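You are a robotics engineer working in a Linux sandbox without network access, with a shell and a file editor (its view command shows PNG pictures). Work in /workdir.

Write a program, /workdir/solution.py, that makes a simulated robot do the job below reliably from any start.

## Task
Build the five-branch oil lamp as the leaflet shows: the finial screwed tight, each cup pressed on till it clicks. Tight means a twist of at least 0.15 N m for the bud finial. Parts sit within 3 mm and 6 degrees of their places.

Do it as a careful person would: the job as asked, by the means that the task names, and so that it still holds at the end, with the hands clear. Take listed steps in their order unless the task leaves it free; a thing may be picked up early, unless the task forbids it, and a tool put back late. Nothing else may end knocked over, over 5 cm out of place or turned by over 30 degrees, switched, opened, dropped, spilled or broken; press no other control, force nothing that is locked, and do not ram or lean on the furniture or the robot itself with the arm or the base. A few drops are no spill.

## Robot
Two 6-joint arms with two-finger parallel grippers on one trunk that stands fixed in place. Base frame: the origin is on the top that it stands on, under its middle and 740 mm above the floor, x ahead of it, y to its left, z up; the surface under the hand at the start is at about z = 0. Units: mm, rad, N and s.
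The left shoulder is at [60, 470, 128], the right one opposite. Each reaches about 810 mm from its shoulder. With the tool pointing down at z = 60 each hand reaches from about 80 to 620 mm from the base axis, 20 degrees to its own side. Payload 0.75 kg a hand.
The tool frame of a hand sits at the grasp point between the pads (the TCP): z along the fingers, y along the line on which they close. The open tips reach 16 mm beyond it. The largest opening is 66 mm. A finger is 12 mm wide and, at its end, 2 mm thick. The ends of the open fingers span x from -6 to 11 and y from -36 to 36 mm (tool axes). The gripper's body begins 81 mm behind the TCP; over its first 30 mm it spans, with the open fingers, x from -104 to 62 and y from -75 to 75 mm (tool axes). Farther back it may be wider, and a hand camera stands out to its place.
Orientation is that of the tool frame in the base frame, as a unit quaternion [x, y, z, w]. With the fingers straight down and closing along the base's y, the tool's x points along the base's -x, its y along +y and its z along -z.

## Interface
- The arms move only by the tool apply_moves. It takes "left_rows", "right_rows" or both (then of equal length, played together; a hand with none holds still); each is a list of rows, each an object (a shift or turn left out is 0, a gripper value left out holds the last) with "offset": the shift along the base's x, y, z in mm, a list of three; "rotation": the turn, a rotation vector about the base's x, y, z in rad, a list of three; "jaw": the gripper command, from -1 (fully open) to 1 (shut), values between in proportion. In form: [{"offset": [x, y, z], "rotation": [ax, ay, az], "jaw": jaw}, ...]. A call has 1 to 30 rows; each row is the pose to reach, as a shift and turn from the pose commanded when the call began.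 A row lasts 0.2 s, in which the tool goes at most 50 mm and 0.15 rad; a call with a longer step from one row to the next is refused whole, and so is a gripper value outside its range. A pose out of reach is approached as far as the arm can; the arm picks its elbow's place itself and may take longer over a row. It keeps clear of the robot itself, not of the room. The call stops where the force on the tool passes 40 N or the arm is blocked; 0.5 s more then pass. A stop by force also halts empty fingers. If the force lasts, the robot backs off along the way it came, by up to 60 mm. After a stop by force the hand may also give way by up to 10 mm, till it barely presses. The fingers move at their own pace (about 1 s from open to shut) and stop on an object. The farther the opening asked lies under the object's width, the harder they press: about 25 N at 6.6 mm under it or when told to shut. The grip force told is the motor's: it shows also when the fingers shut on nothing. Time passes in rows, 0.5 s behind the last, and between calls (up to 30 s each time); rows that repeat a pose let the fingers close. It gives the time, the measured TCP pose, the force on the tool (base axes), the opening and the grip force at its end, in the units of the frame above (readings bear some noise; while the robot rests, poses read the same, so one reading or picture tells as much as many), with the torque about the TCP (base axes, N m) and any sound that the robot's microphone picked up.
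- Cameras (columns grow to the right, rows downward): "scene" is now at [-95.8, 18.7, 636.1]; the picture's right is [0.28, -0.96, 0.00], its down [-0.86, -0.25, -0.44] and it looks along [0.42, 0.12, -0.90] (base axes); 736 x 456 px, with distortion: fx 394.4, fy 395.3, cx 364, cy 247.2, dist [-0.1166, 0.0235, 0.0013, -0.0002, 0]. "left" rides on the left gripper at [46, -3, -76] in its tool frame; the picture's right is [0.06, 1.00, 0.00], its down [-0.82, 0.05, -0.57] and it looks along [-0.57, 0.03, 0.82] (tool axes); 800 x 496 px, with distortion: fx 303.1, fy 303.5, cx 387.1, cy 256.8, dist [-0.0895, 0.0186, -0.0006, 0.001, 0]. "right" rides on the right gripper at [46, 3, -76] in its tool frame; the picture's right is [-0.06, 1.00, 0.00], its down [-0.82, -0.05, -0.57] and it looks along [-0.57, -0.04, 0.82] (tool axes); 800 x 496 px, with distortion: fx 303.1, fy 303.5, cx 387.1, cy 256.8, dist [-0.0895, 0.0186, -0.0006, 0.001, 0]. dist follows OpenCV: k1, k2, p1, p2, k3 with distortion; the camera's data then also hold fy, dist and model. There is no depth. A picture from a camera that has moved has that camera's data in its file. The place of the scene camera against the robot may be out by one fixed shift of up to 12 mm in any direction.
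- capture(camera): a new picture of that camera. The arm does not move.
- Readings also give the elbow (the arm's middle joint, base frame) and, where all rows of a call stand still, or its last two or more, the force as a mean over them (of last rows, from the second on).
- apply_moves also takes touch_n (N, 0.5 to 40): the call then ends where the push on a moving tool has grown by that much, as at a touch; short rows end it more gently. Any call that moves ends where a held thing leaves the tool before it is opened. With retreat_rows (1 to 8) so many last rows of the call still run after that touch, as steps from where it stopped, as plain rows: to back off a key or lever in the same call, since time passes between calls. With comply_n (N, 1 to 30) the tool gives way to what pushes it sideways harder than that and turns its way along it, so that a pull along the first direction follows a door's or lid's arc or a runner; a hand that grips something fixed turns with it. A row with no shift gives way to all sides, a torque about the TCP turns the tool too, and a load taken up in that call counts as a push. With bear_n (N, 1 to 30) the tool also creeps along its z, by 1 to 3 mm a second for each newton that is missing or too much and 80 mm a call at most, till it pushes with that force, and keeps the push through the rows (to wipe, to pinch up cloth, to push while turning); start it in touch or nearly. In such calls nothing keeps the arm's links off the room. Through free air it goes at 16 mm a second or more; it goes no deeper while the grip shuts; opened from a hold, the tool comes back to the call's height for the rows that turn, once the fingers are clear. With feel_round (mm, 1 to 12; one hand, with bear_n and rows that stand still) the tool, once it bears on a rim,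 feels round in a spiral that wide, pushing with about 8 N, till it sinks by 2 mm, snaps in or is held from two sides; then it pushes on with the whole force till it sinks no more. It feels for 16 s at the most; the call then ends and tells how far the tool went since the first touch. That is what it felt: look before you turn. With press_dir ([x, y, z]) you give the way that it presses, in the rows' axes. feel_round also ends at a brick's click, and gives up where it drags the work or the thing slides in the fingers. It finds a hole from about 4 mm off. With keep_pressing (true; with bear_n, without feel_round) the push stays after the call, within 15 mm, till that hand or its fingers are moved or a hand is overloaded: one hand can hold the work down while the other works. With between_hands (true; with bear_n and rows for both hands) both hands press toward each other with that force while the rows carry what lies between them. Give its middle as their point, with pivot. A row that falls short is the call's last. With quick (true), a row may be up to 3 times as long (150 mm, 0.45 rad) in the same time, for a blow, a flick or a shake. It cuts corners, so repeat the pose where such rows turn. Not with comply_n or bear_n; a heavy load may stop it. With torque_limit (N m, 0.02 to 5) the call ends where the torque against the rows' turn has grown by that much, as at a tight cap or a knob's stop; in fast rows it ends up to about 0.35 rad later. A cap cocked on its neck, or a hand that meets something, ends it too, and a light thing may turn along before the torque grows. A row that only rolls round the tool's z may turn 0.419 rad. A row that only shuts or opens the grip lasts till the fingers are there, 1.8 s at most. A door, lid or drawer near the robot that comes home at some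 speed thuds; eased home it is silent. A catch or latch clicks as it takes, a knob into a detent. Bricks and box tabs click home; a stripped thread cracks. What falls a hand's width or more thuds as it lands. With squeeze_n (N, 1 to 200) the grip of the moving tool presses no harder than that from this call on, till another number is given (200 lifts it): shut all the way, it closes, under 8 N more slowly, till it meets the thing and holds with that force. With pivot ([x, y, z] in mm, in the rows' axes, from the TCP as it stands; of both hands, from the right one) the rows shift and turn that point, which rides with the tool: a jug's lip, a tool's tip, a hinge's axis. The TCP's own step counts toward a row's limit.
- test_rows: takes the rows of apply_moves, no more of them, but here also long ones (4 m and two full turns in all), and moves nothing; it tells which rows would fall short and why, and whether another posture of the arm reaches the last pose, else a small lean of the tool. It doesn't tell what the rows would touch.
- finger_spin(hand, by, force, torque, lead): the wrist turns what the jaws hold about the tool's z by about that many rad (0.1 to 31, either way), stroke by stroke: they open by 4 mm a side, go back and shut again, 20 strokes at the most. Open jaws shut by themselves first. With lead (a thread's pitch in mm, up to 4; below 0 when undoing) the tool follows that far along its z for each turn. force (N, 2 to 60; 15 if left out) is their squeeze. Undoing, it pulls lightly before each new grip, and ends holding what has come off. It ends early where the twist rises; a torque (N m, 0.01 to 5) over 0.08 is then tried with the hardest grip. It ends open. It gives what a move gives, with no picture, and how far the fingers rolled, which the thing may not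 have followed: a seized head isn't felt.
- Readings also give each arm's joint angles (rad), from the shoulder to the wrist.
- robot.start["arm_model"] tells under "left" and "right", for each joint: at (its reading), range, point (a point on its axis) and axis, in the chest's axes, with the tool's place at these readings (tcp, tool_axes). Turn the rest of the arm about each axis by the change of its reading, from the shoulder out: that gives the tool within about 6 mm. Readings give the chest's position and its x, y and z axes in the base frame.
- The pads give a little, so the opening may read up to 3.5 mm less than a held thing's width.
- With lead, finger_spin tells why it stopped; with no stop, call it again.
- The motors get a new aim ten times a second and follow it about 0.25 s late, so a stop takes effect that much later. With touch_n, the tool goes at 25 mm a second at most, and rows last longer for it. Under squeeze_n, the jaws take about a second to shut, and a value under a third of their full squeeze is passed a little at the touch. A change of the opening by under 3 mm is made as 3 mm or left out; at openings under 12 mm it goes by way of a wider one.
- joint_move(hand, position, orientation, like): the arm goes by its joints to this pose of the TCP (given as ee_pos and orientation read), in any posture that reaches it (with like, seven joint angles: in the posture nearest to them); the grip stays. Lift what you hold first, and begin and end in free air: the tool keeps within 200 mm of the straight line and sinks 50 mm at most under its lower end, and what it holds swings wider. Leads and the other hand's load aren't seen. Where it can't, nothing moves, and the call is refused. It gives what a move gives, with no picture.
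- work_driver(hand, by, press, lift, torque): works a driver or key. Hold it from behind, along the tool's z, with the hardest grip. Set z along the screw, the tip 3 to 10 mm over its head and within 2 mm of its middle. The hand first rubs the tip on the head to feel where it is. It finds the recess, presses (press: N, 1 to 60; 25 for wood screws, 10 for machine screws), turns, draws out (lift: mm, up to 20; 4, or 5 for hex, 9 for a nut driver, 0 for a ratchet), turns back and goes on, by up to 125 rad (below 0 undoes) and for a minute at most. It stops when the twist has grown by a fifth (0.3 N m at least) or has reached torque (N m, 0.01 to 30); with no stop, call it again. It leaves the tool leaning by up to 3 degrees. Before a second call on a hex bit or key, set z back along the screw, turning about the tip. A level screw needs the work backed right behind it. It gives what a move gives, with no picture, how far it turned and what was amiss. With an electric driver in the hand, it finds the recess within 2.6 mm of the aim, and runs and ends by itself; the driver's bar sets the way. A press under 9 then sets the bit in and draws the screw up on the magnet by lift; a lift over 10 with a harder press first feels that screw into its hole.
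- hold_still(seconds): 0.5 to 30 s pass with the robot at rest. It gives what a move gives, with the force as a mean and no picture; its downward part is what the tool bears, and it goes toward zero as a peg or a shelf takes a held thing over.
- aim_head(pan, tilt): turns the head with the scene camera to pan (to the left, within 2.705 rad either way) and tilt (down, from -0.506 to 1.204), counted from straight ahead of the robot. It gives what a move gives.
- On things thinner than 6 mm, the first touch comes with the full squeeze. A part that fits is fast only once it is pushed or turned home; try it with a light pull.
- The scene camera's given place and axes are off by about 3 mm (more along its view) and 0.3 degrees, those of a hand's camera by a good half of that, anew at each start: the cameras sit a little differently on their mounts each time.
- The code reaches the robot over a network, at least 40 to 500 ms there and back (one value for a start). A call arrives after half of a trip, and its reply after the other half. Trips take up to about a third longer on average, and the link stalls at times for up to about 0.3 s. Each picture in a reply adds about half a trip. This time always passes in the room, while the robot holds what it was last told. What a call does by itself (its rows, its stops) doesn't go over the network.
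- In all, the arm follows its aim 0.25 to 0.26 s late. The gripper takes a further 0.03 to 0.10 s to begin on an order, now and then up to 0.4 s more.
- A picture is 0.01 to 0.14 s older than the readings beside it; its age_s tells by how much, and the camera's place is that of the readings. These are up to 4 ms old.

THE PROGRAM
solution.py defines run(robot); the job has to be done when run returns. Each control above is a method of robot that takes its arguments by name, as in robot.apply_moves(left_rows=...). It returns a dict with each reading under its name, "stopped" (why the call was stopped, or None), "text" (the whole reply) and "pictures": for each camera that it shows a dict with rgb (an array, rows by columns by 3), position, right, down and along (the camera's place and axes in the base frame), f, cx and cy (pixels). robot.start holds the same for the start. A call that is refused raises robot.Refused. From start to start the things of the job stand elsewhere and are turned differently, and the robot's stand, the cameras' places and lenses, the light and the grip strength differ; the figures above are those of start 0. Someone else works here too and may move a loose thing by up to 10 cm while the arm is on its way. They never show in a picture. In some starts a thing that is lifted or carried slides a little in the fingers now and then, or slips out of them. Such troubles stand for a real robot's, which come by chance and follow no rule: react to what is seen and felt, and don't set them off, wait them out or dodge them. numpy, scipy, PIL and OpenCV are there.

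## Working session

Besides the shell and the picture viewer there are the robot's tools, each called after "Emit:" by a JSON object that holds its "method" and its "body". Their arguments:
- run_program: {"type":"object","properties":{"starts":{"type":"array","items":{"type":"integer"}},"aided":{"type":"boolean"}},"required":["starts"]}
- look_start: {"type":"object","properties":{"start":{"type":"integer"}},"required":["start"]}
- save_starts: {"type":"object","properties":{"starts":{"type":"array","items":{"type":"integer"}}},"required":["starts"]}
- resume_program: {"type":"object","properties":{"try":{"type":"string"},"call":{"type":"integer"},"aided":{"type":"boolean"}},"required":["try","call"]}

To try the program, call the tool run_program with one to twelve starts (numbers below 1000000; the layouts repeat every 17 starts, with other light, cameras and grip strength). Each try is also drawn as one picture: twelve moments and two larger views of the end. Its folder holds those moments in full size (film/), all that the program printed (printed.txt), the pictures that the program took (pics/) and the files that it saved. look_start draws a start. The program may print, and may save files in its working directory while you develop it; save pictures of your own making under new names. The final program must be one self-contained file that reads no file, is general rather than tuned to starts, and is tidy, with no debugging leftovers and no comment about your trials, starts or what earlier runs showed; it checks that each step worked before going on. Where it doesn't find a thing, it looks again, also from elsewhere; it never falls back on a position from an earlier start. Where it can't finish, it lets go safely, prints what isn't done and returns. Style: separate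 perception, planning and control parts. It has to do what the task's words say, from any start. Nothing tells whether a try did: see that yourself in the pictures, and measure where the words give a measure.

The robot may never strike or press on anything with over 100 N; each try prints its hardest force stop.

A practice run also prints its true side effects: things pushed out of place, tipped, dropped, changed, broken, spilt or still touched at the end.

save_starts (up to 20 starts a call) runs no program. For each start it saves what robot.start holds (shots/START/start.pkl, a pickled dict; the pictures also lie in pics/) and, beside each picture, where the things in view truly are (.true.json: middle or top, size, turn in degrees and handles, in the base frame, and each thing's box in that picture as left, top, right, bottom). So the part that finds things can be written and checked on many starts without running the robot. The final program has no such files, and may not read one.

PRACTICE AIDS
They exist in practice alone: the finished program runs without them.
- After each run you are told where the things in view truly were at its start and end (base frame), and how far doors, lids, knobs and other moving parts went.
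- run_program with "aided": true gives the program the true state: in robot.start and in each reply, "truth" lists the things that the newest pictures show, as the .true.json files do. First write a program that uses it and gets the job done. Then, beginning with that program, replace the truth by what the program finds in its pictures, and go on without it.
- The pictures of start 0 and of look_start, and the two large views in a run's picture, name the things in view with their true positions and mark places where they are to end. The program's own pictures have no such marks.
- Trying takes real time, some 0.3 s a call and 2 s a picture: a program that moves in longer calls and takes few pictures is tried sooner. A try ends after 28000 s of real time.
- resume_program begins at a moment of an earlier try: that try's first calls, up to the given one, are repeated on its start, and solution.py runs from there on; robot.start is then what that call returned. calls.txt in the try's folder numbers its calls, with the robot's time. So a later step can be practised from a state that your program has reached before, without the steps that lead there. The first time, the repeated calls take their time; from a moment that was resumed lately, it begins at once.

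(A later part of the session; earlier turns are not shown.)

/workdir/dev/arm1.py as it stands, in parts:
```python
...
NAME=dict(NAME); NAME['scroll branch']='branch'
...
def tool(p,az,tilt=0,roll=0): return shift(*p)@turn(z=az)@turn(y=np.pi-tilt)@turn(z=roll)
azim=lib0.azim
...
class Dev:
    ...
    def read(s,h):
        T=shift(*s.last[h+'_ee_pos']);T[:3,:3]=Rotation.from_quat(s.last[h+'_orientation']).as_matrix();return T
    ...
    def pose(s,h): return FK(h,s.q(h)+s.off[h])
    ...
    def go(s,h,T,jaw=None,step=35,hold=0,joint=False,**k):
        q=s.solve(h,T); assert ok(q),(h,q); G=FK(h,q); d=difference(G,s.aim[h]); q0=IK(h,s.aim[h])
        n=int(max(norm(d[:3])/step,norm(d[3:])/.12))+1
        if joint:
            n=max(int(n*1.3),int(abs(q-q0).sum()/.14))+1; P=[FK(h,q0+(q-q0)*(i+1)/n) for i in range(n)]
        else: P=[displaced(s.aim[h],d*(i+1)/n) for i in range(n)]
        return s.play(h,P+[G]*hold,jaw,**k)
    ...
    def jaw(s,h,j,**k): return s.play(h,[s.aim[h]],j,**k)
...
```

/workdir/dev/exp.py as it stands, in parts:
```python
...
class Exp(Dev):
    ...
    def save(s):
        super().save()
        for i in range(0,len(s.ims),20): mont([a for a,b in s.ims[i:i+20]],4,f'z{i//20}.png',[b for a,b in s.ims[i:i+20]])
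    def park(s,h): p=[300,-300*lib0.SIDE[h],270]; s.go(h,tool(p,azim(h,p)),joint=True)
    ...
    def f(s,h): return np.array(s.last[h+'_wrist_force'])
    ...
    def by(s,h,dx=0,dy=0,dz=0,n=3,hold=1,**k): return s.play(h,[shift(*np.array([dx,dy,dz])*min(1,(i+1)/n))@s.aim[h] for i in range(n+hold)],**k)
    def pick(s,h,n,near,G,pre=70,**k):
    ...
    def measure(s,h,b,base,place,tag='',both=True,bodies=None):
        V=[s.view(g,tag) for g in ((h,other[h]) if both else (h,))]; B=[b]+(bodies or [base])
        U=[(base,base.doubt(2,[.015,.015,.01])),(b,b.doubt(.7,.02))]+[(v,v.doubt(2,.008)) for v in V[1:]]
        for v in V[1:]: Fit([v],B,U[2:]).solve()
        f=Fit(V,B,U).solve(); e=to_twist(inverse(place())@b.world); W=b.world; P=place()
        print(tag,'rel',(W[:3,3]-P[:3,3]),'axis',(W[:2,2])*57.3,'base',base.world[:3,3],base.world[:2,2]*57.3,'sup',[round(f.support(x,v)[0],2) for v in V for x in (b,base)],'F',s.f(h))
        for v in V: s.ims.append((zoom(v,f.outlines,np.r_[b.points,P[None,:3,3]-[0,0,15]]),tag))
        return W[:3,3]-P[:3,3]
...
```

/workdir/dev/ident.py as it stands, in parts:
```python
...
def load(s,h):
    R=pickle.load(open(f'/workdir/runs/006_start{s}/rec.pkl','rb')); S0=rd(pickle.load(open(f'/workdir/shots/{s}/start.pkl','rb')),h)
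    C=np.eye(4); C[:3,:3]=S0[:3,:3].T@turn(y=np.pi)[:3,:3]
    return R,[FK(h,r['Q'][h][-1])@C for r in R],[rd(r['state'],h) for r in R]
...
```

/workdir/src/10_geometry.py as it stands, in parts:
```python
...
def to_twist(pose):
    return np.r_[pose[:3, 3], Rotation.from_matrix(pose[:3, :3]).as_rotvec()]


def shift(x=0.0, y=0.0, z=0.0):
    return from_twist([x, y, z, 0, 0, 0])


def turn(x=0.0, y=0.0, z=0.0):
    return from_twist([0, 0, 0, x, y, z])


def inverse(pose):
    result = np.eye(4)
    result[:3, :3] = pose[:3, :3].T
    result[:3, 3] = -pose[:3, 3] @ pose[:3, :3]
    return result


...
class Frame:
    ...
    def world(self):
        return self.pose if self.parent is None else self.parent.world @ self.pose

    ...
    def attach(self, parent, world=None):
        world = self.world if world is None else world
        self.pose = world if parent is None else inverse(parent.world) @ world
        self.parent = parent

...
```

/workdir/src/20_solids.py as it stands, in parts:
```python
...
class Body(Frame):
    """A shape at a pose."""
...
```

```bash
cd /workdir; cat dev/lib0.py dev/arm1.py dev/exp.py dev/core.py; cat solution.py
```

```text
import numpy as np, time, pickle, cv2
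from scipy.spatial.transform import Rotation as Rot
np.set_printoptions(precision=2,suppress=True,linewidth=170)
SIDE={'left':-1,'right':1}
def rx(a): c,s=np.cos(a),np.sin(a); return np.array([[1,0,0],[0,c,-s],[0,s,c]])
def ry(a): c,s=np.cos(a),np.sin(a); return np.array([[c,0,s],[0,1,0],[-s,0,c]])
def rz(a): c,s=np.cos(a),np.sin(a); return np.array([[c,-s,0],[s,c,0],[0,0,1]])
def rv(w): return Rot.from_rotvec(w).as_matrix()
def lg(R): return Rot.from_matrix(R).as_rotvec()
L1=np.hypot(300,59.55); A1=np.arctan2(59.55,300); L2=300.; L3=199.7
def sh(h): return np.array([60.,-470*SIDE[h],128])
def fk(h,q):
    s=SIDE[h]; R0=rz(s*q[0]); e=sh(h)+R0@ry(q[1]+A1)@[0,0,L1]
    R2=R0@ry(q[1]+q[2]); w=e+R2[:,2]*L2
    R=R2@rz(s*q[3])@ry(q[4])@rz(s*q[5])
    return w+R[:,2]*L3,R
def ik(h,p,R):
    s=SIDE[h]; w=p-R[:,2]*L3-sh(h); a=np.arctan2(w[1],w[0]); r=np.hypot(*w[:2]); d=np.linalg.norm(w)
    if d>L1+L2: return None
    b=np.arccos((d*d-L1*L1-L2*L2)/(2*L1*L2))
    u=np.arctan2(r,w[2])-np.arctan2(L2*np.sin(b),L1+L2*np.cos(b))
    M=(rz(a)@ry(u+b)).T@R
    return np.array([s*a,u-A1,b+A1,s*np.arctan2(M[1,2],M[0,2]),np.arccos(np.clip(M[2,2],-1,1)),s*np.arctan2(M[2,1],-M[2,0])])
def tool(az,tilt=0,roll=0):
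    "az: heading that the camera looks to; tilt: fingers lean toward it"
    return rz(az)@ry(np.pi-tilt)@rz(roll)
def azim(h,p): d=np.asarray(p)[:2]-sh(h)[:2]; return np.arctan2(d[1],d[0])
class Dev:
    def __init__(s,robot):
        s.r=robot; s.last=robot.start; s.log=[]; s.truth=robot.start.get('truth')
        s.cmd={h:s.pose(h) for h in SIDE}
    def pose(s,h): return np.array(s.last[h+'_ee_pos'],float),Rot.from_quat(s.last[h+'_orientation']).as_matrix()
    def q(s,h): return np.delete(s.last[h+'_joint angles'],2)
    def rows(s,h,rows,**k):
        r=s.r.apply_moves(**{h+'_rows':rows},**k); s.last=r
        if r['stopped'] or not r['text'].startswith('clock'): print('!!',r['stopped'],r['text'].split('clock')[0])
        ex=r['text'].split('head pan, tilt')[1].split('\n')[1:]
        if ex: print('++',ex)
        return r
    def move(s,h,p,R=None,jaw=None,step=30,hold=0,**k):
        p0,R0=s.cmd[h]; R=R0 if R is None else R; p=np.array(p,float); d=p-p0; w=lg(R@R0.T)
        n=int(max(np.linalg.norm(d)/step,np.linalg.norm(w)/0.14))+1
        if n+hold>30:
            s.move(h,p0+d/2,rv(w/2)@R0,jaw,step); return s.move(h,p,R,jaw,step,hold,**k)
        rows=[dict(offset=list(d*min(1,(i+1)/n)),rotation=list(w*min(1,(i+1)/n))) for i in range(n+hold)]
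        if jaw is not None: rows[0]['jaw']=jaw
        r=s.rows(h,rows,**k); s.cmd[h]=(p,R); return r
    def cap(s,c,tag=''):
        r=s.r.capture(camera=c); p=r['pictures'][c]
        s.log.append(dict(tag=tag,cam=c,pic=p,state={k:v for k,v in s.last.items() if k not in('pictures','text')},truth=r.get('truth')))
        return r
    def save(s): pickle.dump(s.log,open('log.pkl','wb'))
from core import *
from scipy.optimize import least_squares
import lib0
from models0 import M,BR
from cal1 import shapes,NAME
NAME=dict(NAME); NAME['scroll branch']='branch'
def FK(h,q):
    p,R=lib0.fk(h,q);T=shift(*p);T[:3,:3]=R;return T
def IK(h,T): return lib0.ik(h,T[:3,3],T[:3,:3])
def ok(q): return q is not None and -1.7<q[1]<1.2 and .42<q[2]<2.9 and abs(q[3])<2.9 and .2<q[4]<2.1 and abs(q[5])<3
def tool(p,az,tilt=0,roll=0): return shift(*p)@turn(z=az)@turn(y=np.pi-tilt)@turn(z=roll)
azim=lib0.azim
def truth_bodies(tr,S):
    B=[]
    for t in tr:
        n=NAME.get(t['name'])
        if n is None: continue
        if n=='branch':
            if t['tilt']!=15: continue
            T=shift(*t['centre'])@turn(z=np.radians(t['yaw']))@turn(y=np.radians(15))@shift(-36,0,-11)
        else: T=shift(*t['centre'][:2],t['foot_top_z'][0])@turn(z=np.radians(t['yaw']))
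        B.append(Body(S[n],T))
    return B
class Dev:
    def __init__(s,robot,off=None):
        s.r=robot; s.last=robot.start; s.log=[]
        if 'left_ee_pos' not in s.last: s.last=robot.hold_still(seconds=.5)
        s.off=off or {'right':np.radians([1.18,.64,-.57,-3.36,.77,.14]),'left':np.radians([-2.08,-.76,.76,5.53,-.6,1.94])}
        s.aim={h:s.read(h) for h in s.off}
    def read(s,h):
        T=shift(*s.last[h+'_ee_pos']);T[:3,:3]=Rotation.from_quat(s.last[h+'_orientation']).as_matrix();return T
    def q(s,h): return IK(h,s.read(h))
    def pose(s,h): return FK(h,s.q(h)+s.off[h])
    def solve(s,h,T):
        q=IK(h,T); return None if q is None else q-s.off[h]
    def note(s,r):
        s.last=r
        if r['stopped'] or not r['text'].startswith('clock'): print('!!',r['stopped'],r['text'].split('clock')[0])
        ex=[l for l in r['text'].split('\n') if not l.startswith(('clock','left_','right_','chest','head','left j','right j','truth','stops so far'))]
        if ex: print('++',[e[:400] for e in ex])
        return r
    def play(s,h,poses,jaw=None,**k):
        for i in range(0,len(poses),30):
            rows=[]
            for T in poses[i:i+30]:
                d=difference(T,s.aim[h]); rows.append(dict(offset=list(d[:3]),rotation=list(d[3:])))
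            if jaw is not None: rows[0]['jaw']=jaw
            r=s.note(s.r.apply_moves(**{h+'_rows':rows},**k)); s.aim[h]=T
            if 'now the measured' in r['text']: s.aim[h]=s.read(h)
            if r['stopped']: break
        return r
    def go(s,h,T,jaw=None,step=35,hold=0,joint=False,**k):
        q=s.solve(h,T); assert ok(q),(h,q); G=FK(h,q); d=difference(G,s.aim[h]); q0=IK(h,s.aim[h])
        n=int(max(norm(d[:3])/step,norm(d[3:])/.12))+1
        if joint:
            n=max(int(n*1.3),int(abs(q-q0).sum()/.14))+1; P=[FK(h,q0+(q-q0)*(i+1)/n) for i in range(n)]
        else: P=[displaced(s.aim[h],d*(i+1)/n) for i in range(n)]
        return s.play(h,P+[G]*hold,jaw,**k)
    def settle(s,h,T,tol=.4,n=5,gain=1,say=False):
        G=FK(h,s.solve(h,T))
        for i in range(n+1):
            e=difference(G,s.read(h))
            if say: print('  settle',e*[1,1,1,1000,1000,1000])
            if norm(e[:3])<tol or i==n: break
            s.play(h,[displaced(s.aim[h],e*gain)])
    def jaw(s,h,j,**k): return s.play(h,[s.aim[h]],j,**k)
    def cap(s,c,tag=''):
        r=s.r.capture(camera=c); p=r['pictures'][c]
        s.log.append(dict(tag=tag,cam=c,pic=p,state={k:v for k,v in s.last.items() if k not in('pictures','text','truth')},truth=r.get('truth')))
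        s.truth=r.get('truth'); return r
    def save(s): pickle.dump(s.log,open('log.pkl','wb'))
from arm1 import *
S=dict(foot=FOOT,bulb=BULB,hub=HUB,banded=BANDED,bowl=BOWL,finial=FINIAL,cup=CUP,branch=BRANCH)
other={'left':'right','right':'left'}
K=np.array([1,1,1,57.3,57.3,57.3])
class Exp(Dev):
    def __init__(s,robot):
        super().__init__(robot); s.hand={h:Frame(s.pose(h)) for h in other}; s.ims=[]
    def note(s,r):
        super().note(r)
        for h in other: s.hand[h].pose=s.pose(h)
        return r
    def save(s):
        super().save()
        for i in range(0,len(s.ims),20): mont([a for a,b in s.ims[i:i+20]],4,f'z{i//20}.png',[b for a,b in s.ims[i:i+20]])
    def park(s,h): p=[300,-300*lib0.SIDE[h],270]; s.go(h,tool(p,azim(h,p)),joint=True)
    def view(s,h,tag=''):
        p=s.cap(h,tag)['pictures'][h]; v=View(p,s.pose(h)@inverse(s.read(h))@camera_pose(p))
        v.screens=[Body(FINGERS[k],s.pose(g)@shift(0,k*s.last[g+'_opening']/2,0)) for k in(-1,1) for g in other]
        return v
    def find(s,n,near): return min([b for b in truth_bodies(s.truth,S) if b.shape is S[n]],key=lambda b:norm(b.middle[:2]-near[:2]))
    def watch(s,h,P,back=170,tilt=.75,daz=0): s.go(h,tool(P,azim(h,P)+daz,tilt)@shift(46/89*(back-89),0,-76/89*(back-89)),joint=True,hold=2)
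    def f(s,h): return np.array(s.last[h+'_wrist_force'])
    def trim(s,h,T,point=(0,0,0),tol=.35,n=8,ztol=1.5):
        for i in range(n+1):
            e=apply(T,point)-apply(s.pose(h),point); print('   trim',e,end='')
            if norm(e[:2])<tol and abs(e[2])<ztol or i==n: break
            s.play(h,[shift(*.7*e)@s.aim[h]]*2)
        print()
    def by(s,h,dx=0,dy=0,dz=0,n=3,hold=1,**k): return s.play(h,[shift(*np.array([dx,dy,dz])*min(1,(i+1)/n))@s.aim[h] for i in range(n+hold)],**k)
    def pick(s,h,n,near,G,pre=70,**k):
        "G(body)->tool pose"
        b=Body(S[n],shift(*near)); s.go(h,shift(z=pre+60)@G(b),joint=True,jaw=-1)
        s.view(h,'above'); b=s.find(n,near)
        for i in range(3):
            s.go(h,shift(z=pre)@G(b),joint=True); s.go(h,shift(z=6)@G(b),step=15,hold=2); v=s.view(h,'at'); c=s.find(n,b.middle)
            if norm(c.middle-b.middle)<5: break
            print('moved'); s.by(h,dz=pre); b=c
        f=Fit([v],[b],[(b,b.doubt(2.5,[.01,.01,.02]))]).solve(); print('pick',n,f.support(),difference(b.pose,c.pose)*K)
        s.go(h,G(b),step=4); s.trim(h,G(b),tol=.7); s.jaw(h,1,**k); print('opening',s.last[h+'_opening'],s.last[h+'_gripper_force']); b.attach(s.hand[h]); s.by(h,dz=70,n=6)
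        v=s.view(h,'held'); o=b.pose; f=Fit([v],[b],[(b,b.doubt(1.5,.03))]).solve(); print('held',f.support(),to_twist(inverse(o)@b.pose)*K); s.ims.append((zoom(v,f.outlines,b.points),'held'))
        return b
    def measure(s,h,b,base,place,tag='',both=True,bodies=None):
        V=[s.view(g,tag) for g in ((h,other[h]) if both else (h,))]; B=[b]+(bodies or [base])
        U=[(base,base.doubt(2,[.015,.015,.01])),(b,b.doubt(.7,.02))]+[(v,v.doubt(2,.008)) for v in V[1:]]
        for v in V[1:]: Fit([v],B,U[2:]).solve()
        f=Fit(V,B,U).solve(); e=to_twist(inverse(place())@b.world); W=b.world; P=place()
        print(tag,'rel',(W[:3,3]-P[:3,3]),'axis',(W[:2,2])*57.3,'base',base.world[:3,3],base.world[:2,2]*57.3,'sup',[round(f.support(x,v)[0],2) for v in V for x in (b,base)],'F',s.f(h))
        for v in V: s.ims.append((zoom(v,f.outlines,np.r_[b.points,P[None,:3,3]-[0,0,15]]),tag))
        return W[:3,3]-P[:3,3]
    def goal(s,b,place,az,tilt,off):
        T=tool([0,0,0],az,tilt)@b.pose; w=np.cross(T[:3,2],UP); T=turn(*w)@T; T[:3,3]=place()[:3,3]+off; return T@inverse(b.pose)
    def sink(s,h,b,place,until=-5,off=(0,0),n=16):
        for i in range(n):
            e=place()[:3,3]+[*off,0]-b.world[:3,3]; print('   sink',-e,s.f(h))
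            if -e[2]<until: return True
            lat=norm(e[:2]); dz=-2 if -e[2]>2+2*lat or lat<.5 else 0
            s.by(h,*(.7*e[:2] if -e[2]>-.7 else (0,0)),dz,n=1,hold=1)
    def stack(s,h,b,foot,tilt,depth,bodies=None,daz=.7):
        R=apply(foot.world,[0,0,200]); place=lambda:foot.world@shift(z=200); G=lambda z:s.goal(b,place,azim(h,R),tilt,[0,0,z])
        s.go(h,shift(*-80*unit(np.r_[R[:2]-lib0.sh(h)[:2],0]))@G(25),joint=True); s.go(h,G(25)); s.watch(other[h],R,daz=daz*lib0.SIDE[other[h]])
        s.go(h,G(8),step=8,hold=2); s.measure(h,b,foot,place,'first',bodies=bodies); s.sink(h,b,place,-3 if b.shape is FINIAL else -5); s.measure(h,b,foot,place,'in',bodies=bodies)
        if depth:
            s.by(h,dz=-depth,n=int(depth/4)); s.measure(h,b,foot,place,'down',bodies=bodies); s.jaw(h,-1); b.attach(foot); s.view(h,'released'); print(s.truth[:5])
            s.go(h,s.pose(h)@shift(z=-30),step=15); s.by(h,dz=240-s.pose(h)[2,3]); s.park(other[h]); s.park(h)
import glob,os,pickle,sys,time,json
sys.path.insert(0,'/workdir/dev')
for f in sorted(glob.glob('/workdir/src/*.py')): exec(compile(open(f).read(),f,'exec'))
from mont import mont
np.set_printoptions(precision=2,suppress=True,linewidth=170)
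def overlay(view,outlines,k=2,box=None,flip=True):
    im=cv2.resize(view.rgb,None,fx=k,fy=k,interpolation=cv2.INTER_CUBIC)
    for o in outlines:
        if o.view is not view: continue
        ok=(abs(o.misses())<1)&(o.trust>0.08) if o.targets is not None else np.ones(len(o.points),bool)
        for u,g,kind in zip(o.pixels(),ok,o.kinds):
            cv2.circle(im,tuple(np.int32(((u+.5)*k-.5)*16)),18,[(0,255,255),(0,0,255),(0,255,0)][kind] if g else (255,0,0),-1,cv2.LINE_AA,4)
    if box is not None:
        x0,y0,x1,y1=np.int32(np.maximum(box,0)*k); im=im[y0:y1,x0:x1]
    return im[::-1,::-1] if flip else im
def zoom(view,outlines,pts,size=400,pad=12,flip=True):
    u=view.project(pts); u=np.clip(u,0,view.size); c=(u.min(0)+u.max(0))/2; r=(u.max(0)-u.min(0)).max()/2+pad
    k=size/(2*r); im=cv2.warpAffine(view.rgb,np.array([[k,0,size/2-k*c[0]],[0,k,size/2-k*c[1]]]),(size,size),flags=cv2.INTER_CUBIC)
    for o in outlines:
        if o.view is not view: continue
        ok=(abs(o.misses())<1)&(o.trust>0.08) if o.targets is not None else np.ones(len(o.points),bool)
        for p,g,kind in zip(o.pixels(),ok,o.kinds):
            cv2.circle(im,tuple(np.int32(((p-c)*k+size/2)*16)),16,[(0,255,255),(0,0,255),(0,255,0)][kind] if g else (255,0,0),-1,cv2.LINE_AA,4)
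    return np.ascontiguousarray(im[::-1,::-1]) if flip else im
import sys; sys.path.insert(0,'/workdir/dev')
from exp import *
def run(robot):
    d=Exp(robot)
    try: main(d)
    finally: d.save()
def main(d):
    foot=Body(FOOT,shift(241,-44)@turn(z=np.radians(175))); h='left'
    B=[foot]+[Body(x,shift(z=z),foot) for x,z in((BULB,40),(HUB,84),(BANDED,115),(BOWL,167))]
    grip=tool([34,0,15],0,-.5)@shift(-2.5,0,-11)
    b=d.pick(h,'branch',[164,133,0],lambda b:(b.world if b.world[2,3]>1 else b.world@turn(z=2.46)@turn(y=.26)@shift(-36,0,0))@grip,pre=50)
    place=lambda:B[2].world@SOCKETS[4]
    G=lambda z,x=0:place()@shift(x,0,13+z)@inverse(b.pose)
    d.go(h,G(20,90),joint=True); d.go(h,G(12,30),step=15,hold=3); v=d.view(h); f=Fit([v],B,[(foot,foot.doubt(3,[.01,.01,.03]))],[b]).solve(); print(f.support(),foot.pose)
    d.watch('right',place()[:3,3],back=200,tilt=.6,daz=.9)
    d.go(h,G(10,0),step=8,hold=2); d.measure(h,b,foot,place,'first',bodies=B); d.go(h,G(4),step=3); d.measure(h,b,foot,place,'second',bodies=B)
    for i in range(22):
        tip=apply(b.world,[0,0,-13]); e=place()[:3,3]-tip; print('   sink',-e,to_twist(inverse(place())@b.world)[3:]*57.3,d.f(h))
        if -e[2]<-4: break
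        lat=norm(e[:2]); dz=-1.5 if -e[2]>1+2*lat or lat<.35 or -e[2]<-1.5 else 0
        d.by(h,*(.7*e[:2] if -e[2]>-1.5 else (0,0)),dz,n=1,hold=1)
        if -e[2]<1 and i%3==0: d.measure(h,b,foot,place,'touch',bodies=B)
    d.measure(h,b,foot,place,'in',bodies=B)
```

View /workdir/start0/pics/000_scene.png

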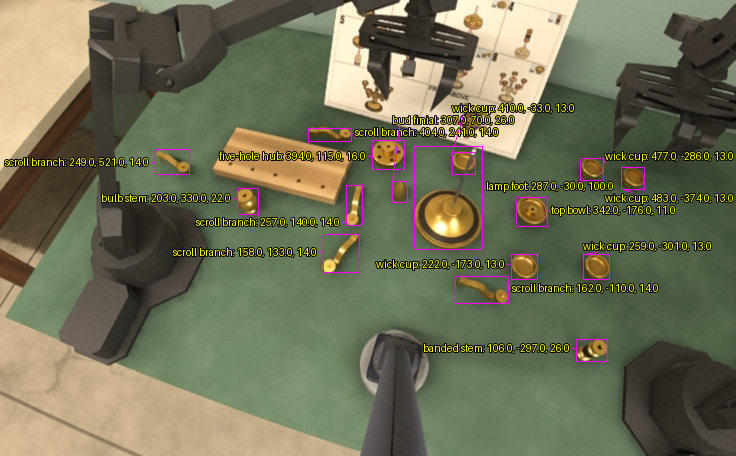

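```bash
cd /workdir; tail -60 runs/014_start6/printed.txt | cut -c1-260; tail -5 runs/014_start6/calls.txt; ls runs/014_start6; python -c "
import pickle
L=pickle.load(open('runs/014_start6/log.pkl','rb'))
for t in L[-1]['truth']: print(t)
print(L[-1]['state'])
"
```

```text
pick branch (np.float64(0.9669420035700308), np.float64(265.2817189919466)) [ 2.27 -2.46  1.73 -0.16 -0.18  0.27]
   trim [ 1.03 -2.91 -3.  ]   trim [ 0.56 -2.31  1.32]   trim [ 0.53 -0.14  0.66]
opening 9.5 32.7
held (np.float64(0.9343887620785556), np.float64(192.60305043414058)) [-0.93  1.8   0.48 -0.15  0.63 -0.12]
(np.float64(0.8757993411405693), np.float64(632.1933906484363)) [[ -1.    -0.09  -0.   240.78]
 [  0.09  -1.     0.   -44.9 ]
 [ -0.     0.     1.     0.71]
 [  0.     0.     0.     1.  ]]
first rel [-1.66  4.62 18.36] axis [ 0.5  -1.58] base [241.02 -44.99   0.56] [-0.02  0.04] sup [np.float64(0.83), np.float64(0.82), np.float64(0.93), np.float64(0.91)] F [-2.5 10.7 -3. ]
second rel [-0.68  2.36 16.45] axis [ 0.35 -1.28] base [241.08 -44.94   0.97] [-0.02  0.05] sup [np.float64(0.81), np.float64(0.83), np.float64(0.89), np.float64(0.91)] F [0.6 0.5 3.7]
   sink [-0.76  2.65  3.45] [ 0.07 -1.38 -0.34] [0.6 0.5 3.7]
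   sink [-0.68  3.27  1.11] [-0.02 -1.64 -0.23] [-2.   4.7 -0.4]
   sink [-0.45  1.69 -0.41] [-0.04 -1.8  -0.23] [-3.1  8.7 -1.4]
   sink [-0.31  0.33 -1.31] [ 0.05 -1.73 -0.24] [-3.3  9.7 -1.8]
touch rel [-0.3  -0.37 11.79] axis [ 0.55 -1.78] base [241.11 -44.85   0.94] [-0.01  0.05] sup [np.float64(0.86), np.float64(0.81), np.float64(0.95), np.float64(0.92)] F [-3.   8.4 -1.2]
   sink [-0.43  0.03 -1.21] [ 0.14 -1.91 -0.21] [-3.   8.4 -1.2]
   sink [ 0.2  -1.07 -1.39] [ 0.14 -1.9  -0.22] [-4.1 11.7 -1.7]
   sink [ 0.1  -1.16 -1.32] [ 0.21 -1.99 -0.25] [-2.5  7.4 -1.9]
touch rel [ 0.11 -1.64 11.88] axis [ 0.57 -1.8 ] base [241.   -45.01   0.79] [0.   0.06] sup [np.float64(0.86), np.float64(0.81), np.float64(0.92), np.float64(0.92)] F [-0.8  3.3 -0.3]
   sink [-0.03 -1.23 -1.11] [ 0.14 -1.94 -0.21] [-0.8  3.3 -0.3]
   sink [-0.03 -1.23 -1.11] [ 0.14 -1.94 -0.21] [-0.2  2.7  0.7]
   sink [-0.02 -1.23 -1.21] [ 0.14 -1.94 -0.21] [ 1.4 -1.6  2.4]
touch rel [-0.06 -0.68 10.44] axis [ 0.62 -1.89] base [241.01 -44.93   0.77] [-0.01  0.05] sup [np.float64(0.86), np.float64(0.83), np.float64(0.87), np.float64(0.92)] F [ 1.5 -9.3  1.7]
   sink [-0.2  -0.25 -2.55] [ 0.17 -2.04 -0.18] [ 1.5 -9.3  1.7]
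   sink [-0.19 -0.14 -2.75] [ 0.17 -2.04 -0.18] [-0.2 -2.9  0.5]
   sink [-0.1   0.07 -2.92] [ 0.18 -1.88 -0.16] [ 2.  -4.6  2.2]
touch rel [ 0.1 -0.5  8.4] axis [ 0.52 -1.64] base [240.93 -44.82   1.03] [-0.01  0.02] sup [np.float64(0.86), np.float64(0.81), np.float64(0.93), np.float64(0.92)] F [ 2.5 -7.1  2.9]
   sink [-0.02 -0.12 -4.59] [ 0.14 -1.74 -0.08] [ 2.5 -7.1  2.9]
in rel [ 0.07 -0.54  8.24] axis [ 0.49 -1.62] base [240.81 -44.74   1.06] [-0.01  0.01] sup [np.float64(0.85), np.float64(0.78), np.float64(0.9), np.float64(0.92)] F [ 2.5 -7.1  2.9]
404 729.3 s apply_moves
405 729.7 s capture
406 730.2 s capture
407 731.1 s capture
408 731.6 s capture
calls.txt
film
film.png
log.pkl
pics
printed.txt
solution.py
z0.png
{'name': 'lamp foot', 'centre': [239.0, -43.0, 100.0], 'size': [124.0, 124.0, 200.0], 'yaw': 50.0, 'tilt': 0, 'foot_top_z': [0.0, 200.0]}
{'name': 'bulb stem', 'centre': [239.0, -43.0, 62.0], 'size': [36.0, 36.0, 44.0], 'yaw': 34.0, 'tilt': 0, 'foot_top_z': [40.0, 84.0]}
{'name': 'five-hole hub', 'centre': [239.0, -42.0, 99.0], 'size': [62.0, 62.0, 31.0], 'yaw': 175.0, 'tilt': 0, 'foot_top_z': [84.0, 115.0]}
{'name': 'banded stem', 'centre': [239.0, -42.0, 141.0], 'size': [23.0, 23.0, 52.0], 'yaw': 176.0, 'tilt': 0, 'foot_top_z': [115.0, 167.0]}
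{'name': 'top bowl', 'centre': [240.0, -42.0, 178.0], 'size': [57.0, 57.0, 22.0], 'yaw': -23.0, 'tilt': 0, 'foot_top_z': [167.0, 189.0]}
{'name': 'scroll branch', 'centre': [374.0, 145.0, 14.0], 'size': [82.0, 22.0, 46.0], 'yaw': -28.0, 'tilt': 15, 'foot_top_z': [-19.0, 46.0]}
{'name': 'scroll branch', 'centre': [227.0, 13.0, 118.0], 'size': [82.0, 22.0, 46.0], 'yaw': 103.0, 'tilt': 2, 'foot_top_z': [94.0, 143.0]}
{'name': 'scroll branch', 'centre': [280.0, 355.0, 8.0], 'size': [82.0, 22.0, 46.0], 'yaw': -176.0, 'tilt': 83, 'foot_top_z': [-8.0, 23.0]}
{'name': 'scroll branch', 'centre': [343.0, 8.0, 14.0], 'size': [82.0, 22.0, 46.0], 'yaw': -124.0, 'tilt': 15, 'foot_top_z': [-19.0, 46.0]}
{'name': 'scroll branch', 'centre': [209.0, 234.0, 14.0], 'size': [82.0, 22.0, 46.0], 'yaw': -129.0, 'tilt': 15, 'foot_top_z': [-19.0, 46.0]}
{'name': 'bud finial', 'centre': [239.0, -43.0, 215.0], 'size': [26.0, 26.0, 52.0], 'yaw': -87.0, 'tilt': 0, 'foot_top_z': [189.0, 241.0]}
{'name': 'wick cup', 'centre': [395.0, -87.0, 13.0], 'size': [43.0, 43.0, 26.0], 'yaw': 165.0, 'tilt': 0, 'foot_top_z': [0.0, 26.0]}
{'name': 'wick cup', 'centre': [389.0, -320.0, 13.0], 'size': [43.0, 43.0, 26.0], 'yaw': -147.0, 'tilt': 0, 'foot_top_z': [0.0, 26.0]}
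{'name': 'wick cup', 'centre': [448.0, -14.0, 13.0], 'size': [43.0, 43.0, 26.0], 'yaw': 81.0, 'tilt': 0, 'foot_top_z': [0.0, 26.0]}
{'name': 'wick cup', 'centre': [229.0, -322.0, 13.0], 'size': [43.0, 43.0, 26.0], 'yaw': 139.0, 'tilt': 0, 'foot_top_z': [0.0, 26.0]}
{'name': 'wick cup', 'centre': [470.0, -365.0, 13.0], 'size': [43.0, 43.0, 26.0], 'yaw': -177.0, 'tilt': 0, 'foot_top_z': [0.0, 26.0]}
{'stopped': None, 'clock': 729.3, 'left_ee_pos': [225.5, 14.0, 130.0], 'left_orientation': [0.726, -0.655, 0.185, 0.097], 'left_wrist_force': [2.5, -7.1, 2.9], 'left_wrist_torque': [0.19, 0.09, -0.01], 'left_opening': 9.5, 'left_gripper_force': 33.1, 'left_joint angles': [1.223, 0.206, 0.0, 1.695, -0.003, 0.82, 2.899], 'left_elbow': [101.1, 357.0, 409.0], 'right_ee_pos': [286.1, -112.4, 156.2], 'right_orientation': [0.803, -0.496, -0.284, -0.168], 'right_wrist_force': [-1.5, -0.7, 0.8], 'right_wrist_torque': [-0.1, 0.01, 0.05], 'right_opening': 43.1, 'right_gripper_force': 0.1, 'right_joint angles': [0.717, 0.124, 0.0, 1.808, 0.726, 1.147, -1.607], 'right_elbow': [132.0, -406.8, 417.8], "left joints allow a turn about the tool's z of": [5.934, -0.175], 'chest position': [0.0, -0.0, 128.3], 'chest axes': [[1.0, 0.0, 0.0], [0.0, 1.0, 0.0], [0.0, 0.0, 1.0]], 'head pan, tilt': [0.213, 1.014], 'stops so far': '2, the hardest at 47 N'}
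```

```bash
cd /workdir; cat > solution.py <<'E'
import sys; sys.path.insert(0,'/workdir/dev')
from exp import *
def run(robot):
    d=Exp(robot)
    try: main(d)
    finally: d.save()
def tr(d,n,near):
    print('TRUE',[(t['centre'],t['yaw'],t['tilt'],t['foot_top_z']) for t in d.truth if NAME.get(t['name']) in n and norm(np.array(t['centre'][:2])-near[:2])<70])
def main(d):
    foot=Body(FOOT,shift(240.8,-44.75,1)@turn(z=np.radians(175))); h='left'
    B=[foot]+[Body(x,shift(z=z),foot) for x,z in((BULB,40),(HUB,84),(BANDED,115),(BOWL,167))]
    place=lambda:B[2].world@SOCKETS[4]
    b=Body(BRANCH,place()@shift(0,0,8.2)); b.attach(d.hand[h])
    d.measure(h,b,foot,place,'start',bodies=B,both=False)
    for i in range(16):
        r=d.by(h,dz=-2,n=1,hold=1); print(i,to_twist(inverse(place())@b.world)*K,d.f(h),d.aim[h][2,3]-d.read(h)[2,3])
        if d.aim[h][2,3]-d.read(h)[2,3]<-18: break
    d.measure(h,b,foot,place,'home',bodies=B,both=False); tr(d,['branch'],b.middle)
    d.by(h,dz=d.read(h)[2,3]-d.aim[h][2,3]-4); d.jaw(h,0); b.attach(foot)
    d.go(h,d.pose(h)@shift(z=-25),step=10,hold=2); d.measure(h,b,foot,place,'free',bodies=B,both=False); tr(d,['branch'],b.middle)
    print(to_twist(inverse(place())@b.world)*K)
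    d.go(h,d.pose(h)@shift(z=-60),step=20); d.park('right'); d.park(h)
    B.append(b); br=b
    c=d.pick(h,'cup',[448,-14,0],lambda b:tool(b.world[:3,3]+[0,0,18],azim(h,b.middle),.5)@shift(-2.5,0,-10),pre=50)
E
```

```text
(no output)
```

Emit:
{"method": "resume_program", "body": {"try": "014_start6", "call": 408, "aided": true}}

```text
start 6: the program ran to its end; ended at 796 s after 40 calls; force stops 0; side effects: lamp cup is still touched; picture: runs/015_start6/film.png
truly, at the start (base frame, mm): lamp foot middle [200.0, -12.0, 100.0], turned 55.0 degrees; bulb stem middle [503.0, 254.0, 22.0], turned 129.0 degrees; five-hole hub middle [491.0, 103.0, 16.0], turned -92.0 degrees; banded stem middle [317.0, -132.0, 26.0], turned -136.0 degrees; top bowl middle [353.0, -202.0, 11.0], turned 13.0 degrees; scroll branch middle [374.0, 145.0, 14.0], turned -28.0 degrees; scroll branch middle [164.0, 133.0, 14.0], turned 141.0 degrees; scroll branch middle [280.0, 355.0, 8.0], turned -176.0 degrees; scroll branch middle [343.0, 8.0, 14.0], turned -124.0 degrees; scroll branch middle [209.0, 234.0, 14.0], turned -129.0 degrees; bud finial middle [186.0, -161.0, 26.0], turned 12.0 degrees; wick cup middle [395.0, -87.0, 13.0], turned 165.0 degrees; wick cup middle [389.0, -320.0, 13.0], turned -147.0 degrees; wick cup middle [448.0, -14.0, 13.0], turned 81.0 degrees; wick cup middle [229.0, -322.0, 13.0], turned 139.0 degrees; wick cup middle [470.0, -365.0, 13.0], turned -177.0 degrees
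truly, at the end (base frame, mm): lamp foot middle [239.0, -43.0, 100.0], turned 50.0 degrees; bulb stem middle [239.0, -43.0, 62.0], turned 34.0 degrees; five-hole hub middle [240.0, -43.0, 99.0], turned 175.0 degrees; banded stem middle [239.0, -43.0, 141.0], turned 176.0 degrees; top bowl middle [240.0, -43.0, 178.0], turned -23.0 degrees; scroll branch middle [374.0, 145.0, 14.0], turned -28.0 degrees; scroll branch middle [227.0, 14.0, 107.0], turned 103.0 degrees; scroll branch middle [280.0, 355.0, 8.0], turned -176.0 degrees; scroll branch middle [343.0, 8.0, 14.0], turned -124.0 degrees; scroll branch middle [209.0, 234.0, 14.0], turned -129.0 degrees; bud finial middle [239.0, -43.0, 215.0], turned -87.0 degrees; wick cup middle [395.0, -87.0, 13.0], turned 165.0 degrees; wick cup middle [389.0, -320.0, 13.0], turned -147.0 degrees; wick cup middle [446.0, -16.0, 58.0], turned 80.0 degrees; wick cup middle [229.0, -322.0, 13.0], turned 139.0 degrees; wick cup middle [470.0, -365.0, 13.0], turned -177.0 degrees
start rel [ 0.06 -0.25  7.73] axis [ 0.4  -1.56] base [240.96 -44.81   0.82] [-0.02  0.03] sup [np.float64(0.8), np.float64(0.83)] F [ 2.6 -6.7  1.9]
0 [-0.15  0.26  7.12  0.13 -1.57  0.  ] [ 2.  -6.8  2.7] -1.3000000000000114
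1 [-0.15  0.14  6.09 -0.02 -1.41  0.07] [ 2.8 -5.8  2.6] -2.200000000000017
2 [-0.15  0.04  5.29 -0.01 -1.4   0.17] [ 1.3 -5.6  3.1] -3.4000000000000057
3 [-0.16  0.13  4.61  0.   -1.24  0.19] [ 0.2 -5.1  3.7] -4.6000000000000085
4 [-0.04  0.2   2.83 -0.05 -1.24  0.06] [ 0.1 -1.2  3.9] -4.800000000000011
5 [-0.09  0.33  1.23 -0.05 -1.24  0.09] [ 1.1 -2.   4.6] -5.200000000000017
6 [-0.05  0.13 -0.74 -0.05 -1.09  0.13] [-0.4 -3.   4.4] -5.1000000000000085
7 [ 0.11 -0.18 -1.4  -0.11 -0.99  0.25] [ 0.1 -1.8  8.6] -6.400000000000006
8 [ 0.21 -0.22 -1.6  -0.11 -0.99  0.26] [-0.5  1.2  7.4] -8.200000000000017
9 [ 0.12  0.   -2.08 -0.1  -0.84  0.28] [-0.3  0.4 13.6] -9.600000000000009
10 [ 0.08 -0.12 -2.08 -0.26 -0.65  0.26] [-1.8  2.7 16.9] -11.500000000000014
11 [ 0.06 -0.22 -2.08 -0.26 -0.65  0.26] [-3.   5.7 18.2] -13.500000000000014
12 [-0.05 -0.13 -2.   -0.12 -0.51  0.15] [-2.6  6.8 19.6] -15.400000000000006
13 [-0.08 -0.32 -2.   -0.26 -0.31  0.21] [-2.6  9.6 21.1] -17.30000000000001
14 [-0.36 -0.47 -2.46 -0.25 -0.15  0.23] [-5.1  9.5 23.6] -18.700000000000017
home rel [ 0.21  0.15 -2.26] axis [0.02 0.84] base [241.04 -45.3    1.25] [-0.04  0.18] sup [np.float64(0.87), np.float64(0.83)] F [-5.1  9.5 23.6]
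TRUE [([227.0, 14.0, 107.0], 102.0, 1, [83.0, 131.0])]
free rel [-0.23  1.51 -5.09] axis [ 0.15 -0.31] base [241.25 -45.14   0.89] [-0.04  0.13] sup [np.float64(0.91), np.float64(0.83)] F [ 1.9 -5.  -4.2]
TRUE [([227.0, 14.0, 107.0], 103.0, 2, [82.0, 131.0])]
[ 1.53 -0.11 -5.09  0.08 -0.48  0.17]
pick cup (np.float64(0.9066608050700702), np.float64(381.33041021285055)) [ 1.55 -0.17  1.17  0.27  0.15  0.  ]
   trim [ 2.24  0.15 -1.28]   trim [ 1.05 -0.97  0.93]   trim [ 1.04 -0.98  1.13]   trim [-0.37 -0.6   1.65]   trim [-0.54 -0.64  0.39]   trim [-0.64 -0.54  0.39]   trim [-0.34 -0.24  0.4 ]
opening 40.3 32.9
held (np.float64(0.9225557498608852), np.float64(352.7443032922429)) [-0.94 -0.02  1.28  0.01  0.02 -0.  ]
```

View /workdir/runs/015_start6/z0.png

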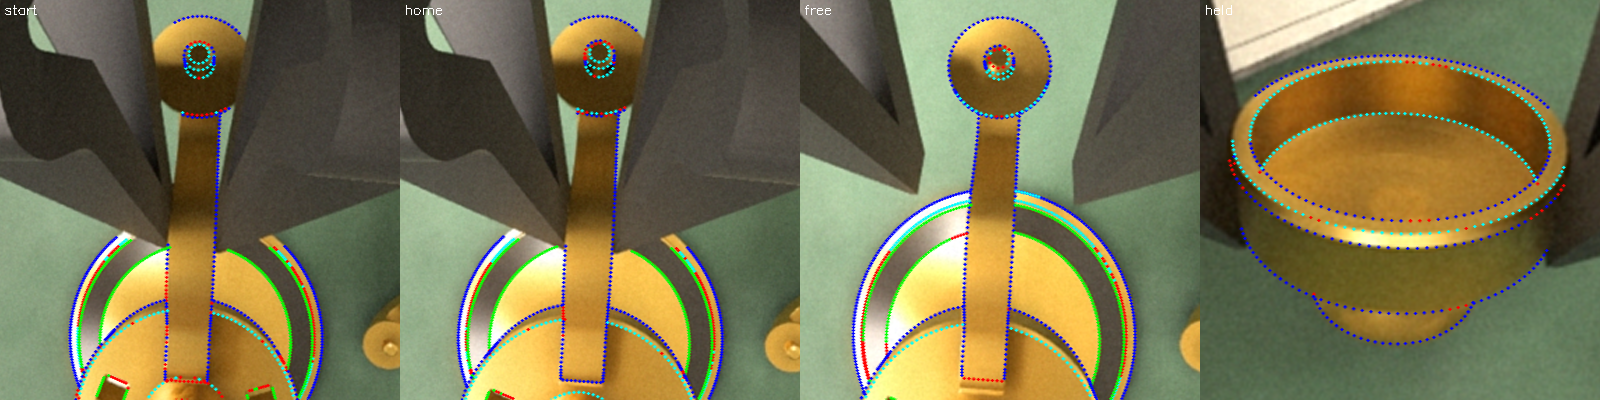

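```bash
cd /workdir; ls runs/015_start6/pics runs/015_start6/film; tail -3 runs/015_start6/calls.txt; cat dev/shapeba.py | head -120
```

```text
runs/015_start6/film:
00_654s.png
01_654s.png
02_689s.png
03_689s.png
04_689s.png
05_727s.png
06_727s.png
07_772s.png
08_772s.png
09_772s.png
10_796s.png
11_796s.png

runs/015_start6/pics:
469_right.json
469_right.png
470_left.json
470_left.png
486_left.json
486_left.png
490_left.json
490_left.png
497_left.json
497_left.png
500_left.json
500_left.png
510_left.json
510_left.png
446 792.8 s apply_moves
447 795.1 s apply_moves
448 795.4 s capture
from arm1 import *
from rect import rect,handT
from cal4 import true,V,other
def finger(sign):
    return Shape('finger',[Hull(*[(a,b,sign*c,sign*d,z) for a,b,c,d,z in L]) for L in ([(-2.5,7.5,0,2,16),(-16,21,2.5,22,-25),(-27,32,4.5,30,-58)],[(20,27,7,28,-40),(20,37,7,31,-50),(-20,36,7,31,-60),(-20,28,7,31,-66),(-20,28,7,31,-80)])])
FING={s:finger(s) for s in (-1,1)}
def fingers(l,h): return [Body(FING[s],true(l,h)@shift(0,s*l['state'][h+'_opening']/2,0)) for s in (-1,1)]
def build(O):
    S={}
    for n in ('bulb','banded','bowl','cup'): S[n]=Shape(n,[Lathe(O[n],dark=DK[n])])
    z=O['foot'][-1][1]
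    S['foot']=Shape('foot',[Lathe(O['foot'],dark=DK['foot']),Lathe([(0,z),(3,z),(3,199),(2,200),(0,200)],brass=False)])
    S['hub']=Shape('hub',[Lathe(O['hub'],dark=DK['hub'])],sockets=[turn(z=i*2*np.pi/5)@shift(O['sock'][0][0],0,O['hub'][4][1]) for i in range(5)],socket_size=O['sock'][1])
    S['finial']=Shape('finial',[Lathe(O['collar']),Faceted(O['bud'],8)])
    S['branch']=Shape('branch',[Prism(O['bar'],O['half'][0][0]),Prism(O['tenon'],O['half'][0][1]),Lathe(O['disc'],66)])
    return S
DK=dict(foot=(5,),bulb=(12,),banded=(7,15),bowl=(12,),cup=(),hub=(7,))
KEYS=dict(foot=['foot'],bulb=['bulb'],banded=['banded'],bowl=['bowl'],cup=['cup'],hub=['hub'],finial=['collar','bud'],branch=['bar','tenon','disc'])
O0={n:M[n]['o'] for n in ('foot','bulb','bowl','cup')}; O0.update(BR)
O0['banded']=[(3.4,0),(11.5,0),(11.5,4),(9,6),(9,12),(11.5,14),(10.5,16),(10.5,18),(10.5,34),(10.5,36),(11.5,38),(9,40),(9,46),(11.5,48),(11.5,52),(3.4,52)]
O0['hub']=[(3.4,0),(30,0),(31,1),(31,14),(30,15),(12,15),(12,31),(3.4,31)]
O0['collar']=[(0,0),(11,0),(8,12),(0,12)]; O0['bud']=[(0,12),(8,12),(13,17),(12.7,29),(1,52),(0,52)]
O0['cup']=[(0,0),(11,0),(11,1),(7,7),(21,15),(21,24),(21.5,25),(20.5,26),(19,26),(19,17),(0,12)]
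O0['sock']=[(21.7,0),(7.3,7.3)];O0['half']=[(5,3.2)]
OP=pickle.load(open('/workdir/tmp/O1.pkl','rb'))
for k in OP:
    if k!='sock': O0[k]=[tuple(p) for p in OP[k].round(1)]
O0['bowl']=[(3.3,0),(11,0),(11,2),(9,4),(27.8,10.6),(27.8,19.2),(28.5,19.4),(28.2,21.2),(25.9,21.2),(25.9,13.3),(8,10),(8,22),(3.3,22)]
O0['bulb']=[(3.3,0)]+O0['bulb'][1:-1]+[(4.2,44),(3.3,43)]
O0['banded']=[(3.3,0)]+O0['banded'][1:-1]+[(4.2,52),(3.3,51)]
DK['bulb']=(13,);DK['banded']=(7,16)
O0['bar']=[(x,.8 if (x>40 and z==0) else z) for x,z in O0['bar']]
O0={k:np.array(v,float) for k,v in O0.items()}
def collect(S):
    cases=[]
    for run in ('003_start6','005_start6'):
        L=pickle.load(open(f'/workdir/runs/{run}/log.pkl','rb'))
        for i,l in enumerate(L):
            tag=l['tag'];h=l['cam']
            if tag in('hand',) or tag.startswith('bowl ') and 'above' not in tag: continue
            hand=Frame(true(l,h)); v=V(l); v.attach(hand); v.screens=fingers(l,h)
            for s in v.screens: s.attach(hand)
            B=truth_bodies([t for t in l['truth'] if t['centre'][2]<110],S)
            if 'shown' in tag or 'held' in tag:
                g=h if 'held' in tag else other[h]
                if g!=h: v.screens+=fingers(l,g)
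                b=Body(S[tag.split()[0]],true(l,g)@grip); f=Fit([v],[b],[(b,b.doubt(2.5,.03))]).solve().refine(); B=[b]
            else:
                Fit([v],B,[(hand,hand.doubt(2,.008))]).solve()
            for b in B:
                if not v.shows(b.middle) or norm(b.middle-v.world[:3,3])>(330 if b.shape.name in('foot','bulb') else 215): continue
                f=Fit([v],[b],[(b,b.doubt(1.5,.02))],B).solve()
                if f.support()[0]>.5 and f.support()[1]>40: cases.append((run[:3]+f' {i}',v,b,B,'shown' in tag or 'held' in tag or 'shut' in tag))
            if 'shut' in tag: grip=inverse(hand.pose)@min(B,key=lambda b:norm(b.middle-hand.pose[:3,3])).pose
            v.slopes={}
    return cases
if __name__=='__main__':
    O={k:v.copy() for k,v in O0.items()}; S=build(O); cases=collect(S); print(len(cases))
    keys=list(O); off=dict(zip(keys,np.cumsum([0]+[O[k].size for k in keys]))); N=sum(O[k].size for k in keys)
    X0=np.concatenate([O0[k].ravel() for k in keys])
    for it,reach in enumerate((2.5,2,1.5,1.5,1.2,1,1,1)):
        H=np.zeros((N,N));g=np.zeros(N);sup={}
        for tag,v,b,B,free in cases:
            for x in B: x.shape=S[x.shape.name]
            U=[(b,b.doubt(1.5,[.03,.03,.05] if free else [.004,.004,.03],shift(*b.middle)))]
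            f=Fit([v],[b],U,B).refine(((2,reach),)); o=f.outlines[0]; o.match(reach); n=b.shape.name
            sup.setdefault(n,[]).append(f.support()[0])
            A=np.einsum('na,nak->nk',o.normals,o.motion(U)); G=np.einsum('na,nak->nk',o.normals,o.motion([(b,b.doubt(1,0))]))
            r=o.misses(); w=o.trust*o.lengths/(1+(r/(.5*reach))**2)
            J=np.zeros((len(r),N)); done=np.zeros(len(r),bool)
            for key,so in zip(KEYS[n],b.shape.solids):
                P=o.points
                if isinstance(so,Prism): flat=P[:,[0,2]]; Gf=G[:,[0,2]]; okk=abs(P[:,1])<so.half+1e-3
                else:
                    d=P[:,:2]-so.centre[:2]; rad=norm(d,axis=1); Gf=np.c_[(G[:,:2]*unit(d)).sum(1),G[:,2]]; okk=True
                    if isinstance(so,Faceted): a=np.arctan2(d[:,1],d[:,0])%(np.pi/4)-np.pi/8; rad=rad*np.cos(a)/np.cos(np.pi/8)
                    flat=np.c_[rad,P[:,2]]
                    if n=='hub': okk=(rad<15)|(rad>28)
                t=np.clip(((flat[:,None]-so.outline)*so.sides).sum(2)/(so.sides**2).sum(1),0,1)
                D=norm(flat[:,None]-so.outline-t[...,None]*so.sides,axis=2); k=D.argmin(1)
                for i in np.flatnonzero((D.min(1)<1e-3)&~done&okk):
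                    a=off[key]+2*k[i]; c=off[key]+2*((k[i]+1)%len(so.outline)); J[i,a:a+2]+=Gf[i]*(1-t[i,k[i]]); J[i,c:c+2]+=Gf[i]*t[i,k[i]]; done[i]=True
                    if isinstance(so,Prism) and abs(P[i,1])>so.half-1e-3: J[i,off['half']+(key=='tenon')]=G[i,1]*np.sign(P[i,1])
            if n=='hub':
                for i in np.flatnonzero(~done):
                    s=min(b.shape.sockets,key=lambda s:norm(s[:3,3]-o.points[i])); J[i,off['sock']]=G[i]@s[:3,0]; J[i,off['sock']+2:off['sock']+4]=(G[i]@s[:3,:2])*((o.points[i]-s[:3,3])@s[:3,:2])/O['sock'][1]; J[i,off['hub']+9]=G[i,2]
            Haa=A.T@(A*w[:,None])+np.eye(A.shape[1]); Haj=A.T@(J*w[:,None]); K=np.linalg.solve(Haa,Haj)
            H+=J.T@(J*w[:,None])-Haj.T@K; g+=J.T@(w*r)-K.T@(A.T@(w*r)-f.state)
            if it<7: f.undo()
        X=np.concatenate([O[k].ravel() for k in keys])
        def con(c,val,sig):
            global H,g
            a=np.zeros(N)
            for i,x in c: a[i]=x
            H+=np.outer(a,a)/sig**2; g+=a*(val-a@X)/sig**2
        for i in range(N): con([(i,1)],X0[i],.7)
        for k in keys:
            if k in('sock','half'): continue
            P=O0[k];m=len(P)
            for i in range(m):
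                for c in (0,1):
                    if P[i,c]==P[(i+1)%m,c]: con([(off[k]+2*i+c,1),(off[k]+2*((i+1)%m)+c,-1)],0,.003)
                    if P[i,c]==0: con([(off[k]+2*i+c,1)],0,.003)
                    elif P[i,c]==P[:,c].max() and k in('foot','bulb','banded','bowl','cup','hub','bud','disc') and (k,c) not in(('foot',1),('disc',1)): con([(off[k]+2*i+c,1)],P[i,c],.03)
        con([(off['tenon'],1),(off['tenon']+2,1)],0,.1)
        con([(off['tenon']+1,-1),(off['disc']+15,1)],46,.2)
        X=X+np.linalg.solve(H,g)
        O={k:X[off[k]:off[k]+O[k].size].reshape(-1,2).round(2)+0. for k in keys}; S=build(O)
        print({n:(len(s),round(float(np.mean(s)),2)) for n,s in sup.items()})
    for k in keys: print(k,[tuple(round(float(x),1) for x in p) for p in O[k]])
    pickle.dump(O,open('/workdir/tmp/O.pkl','wb')); ims=[];lab=[]
    for n in KEYS:
        C=sorted([c for c in cases if c[2].shape.name==n],key=lambda c:norm(c[2].middle-c[1].world[:3,3]))
        for tag,v,b,B,free in [C[i] for i in dict(branch=(0,1,3,4,5),finial=(1,3,5),bulb=(0,),foot=(0,1,2)).get(n,(0,min(4,len(C)-1)))]:
            b.shape=S[n]; f=Fit([v],[b],[(b,b.doubt(1,.02))],B).refine(); ims.append(zoom(v,f.outlines,b.points[b.shape.points[:,2]<60]));lab.append(tag)
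    mont(ims,4,'/workdir/tmp/a.png',lab)
```

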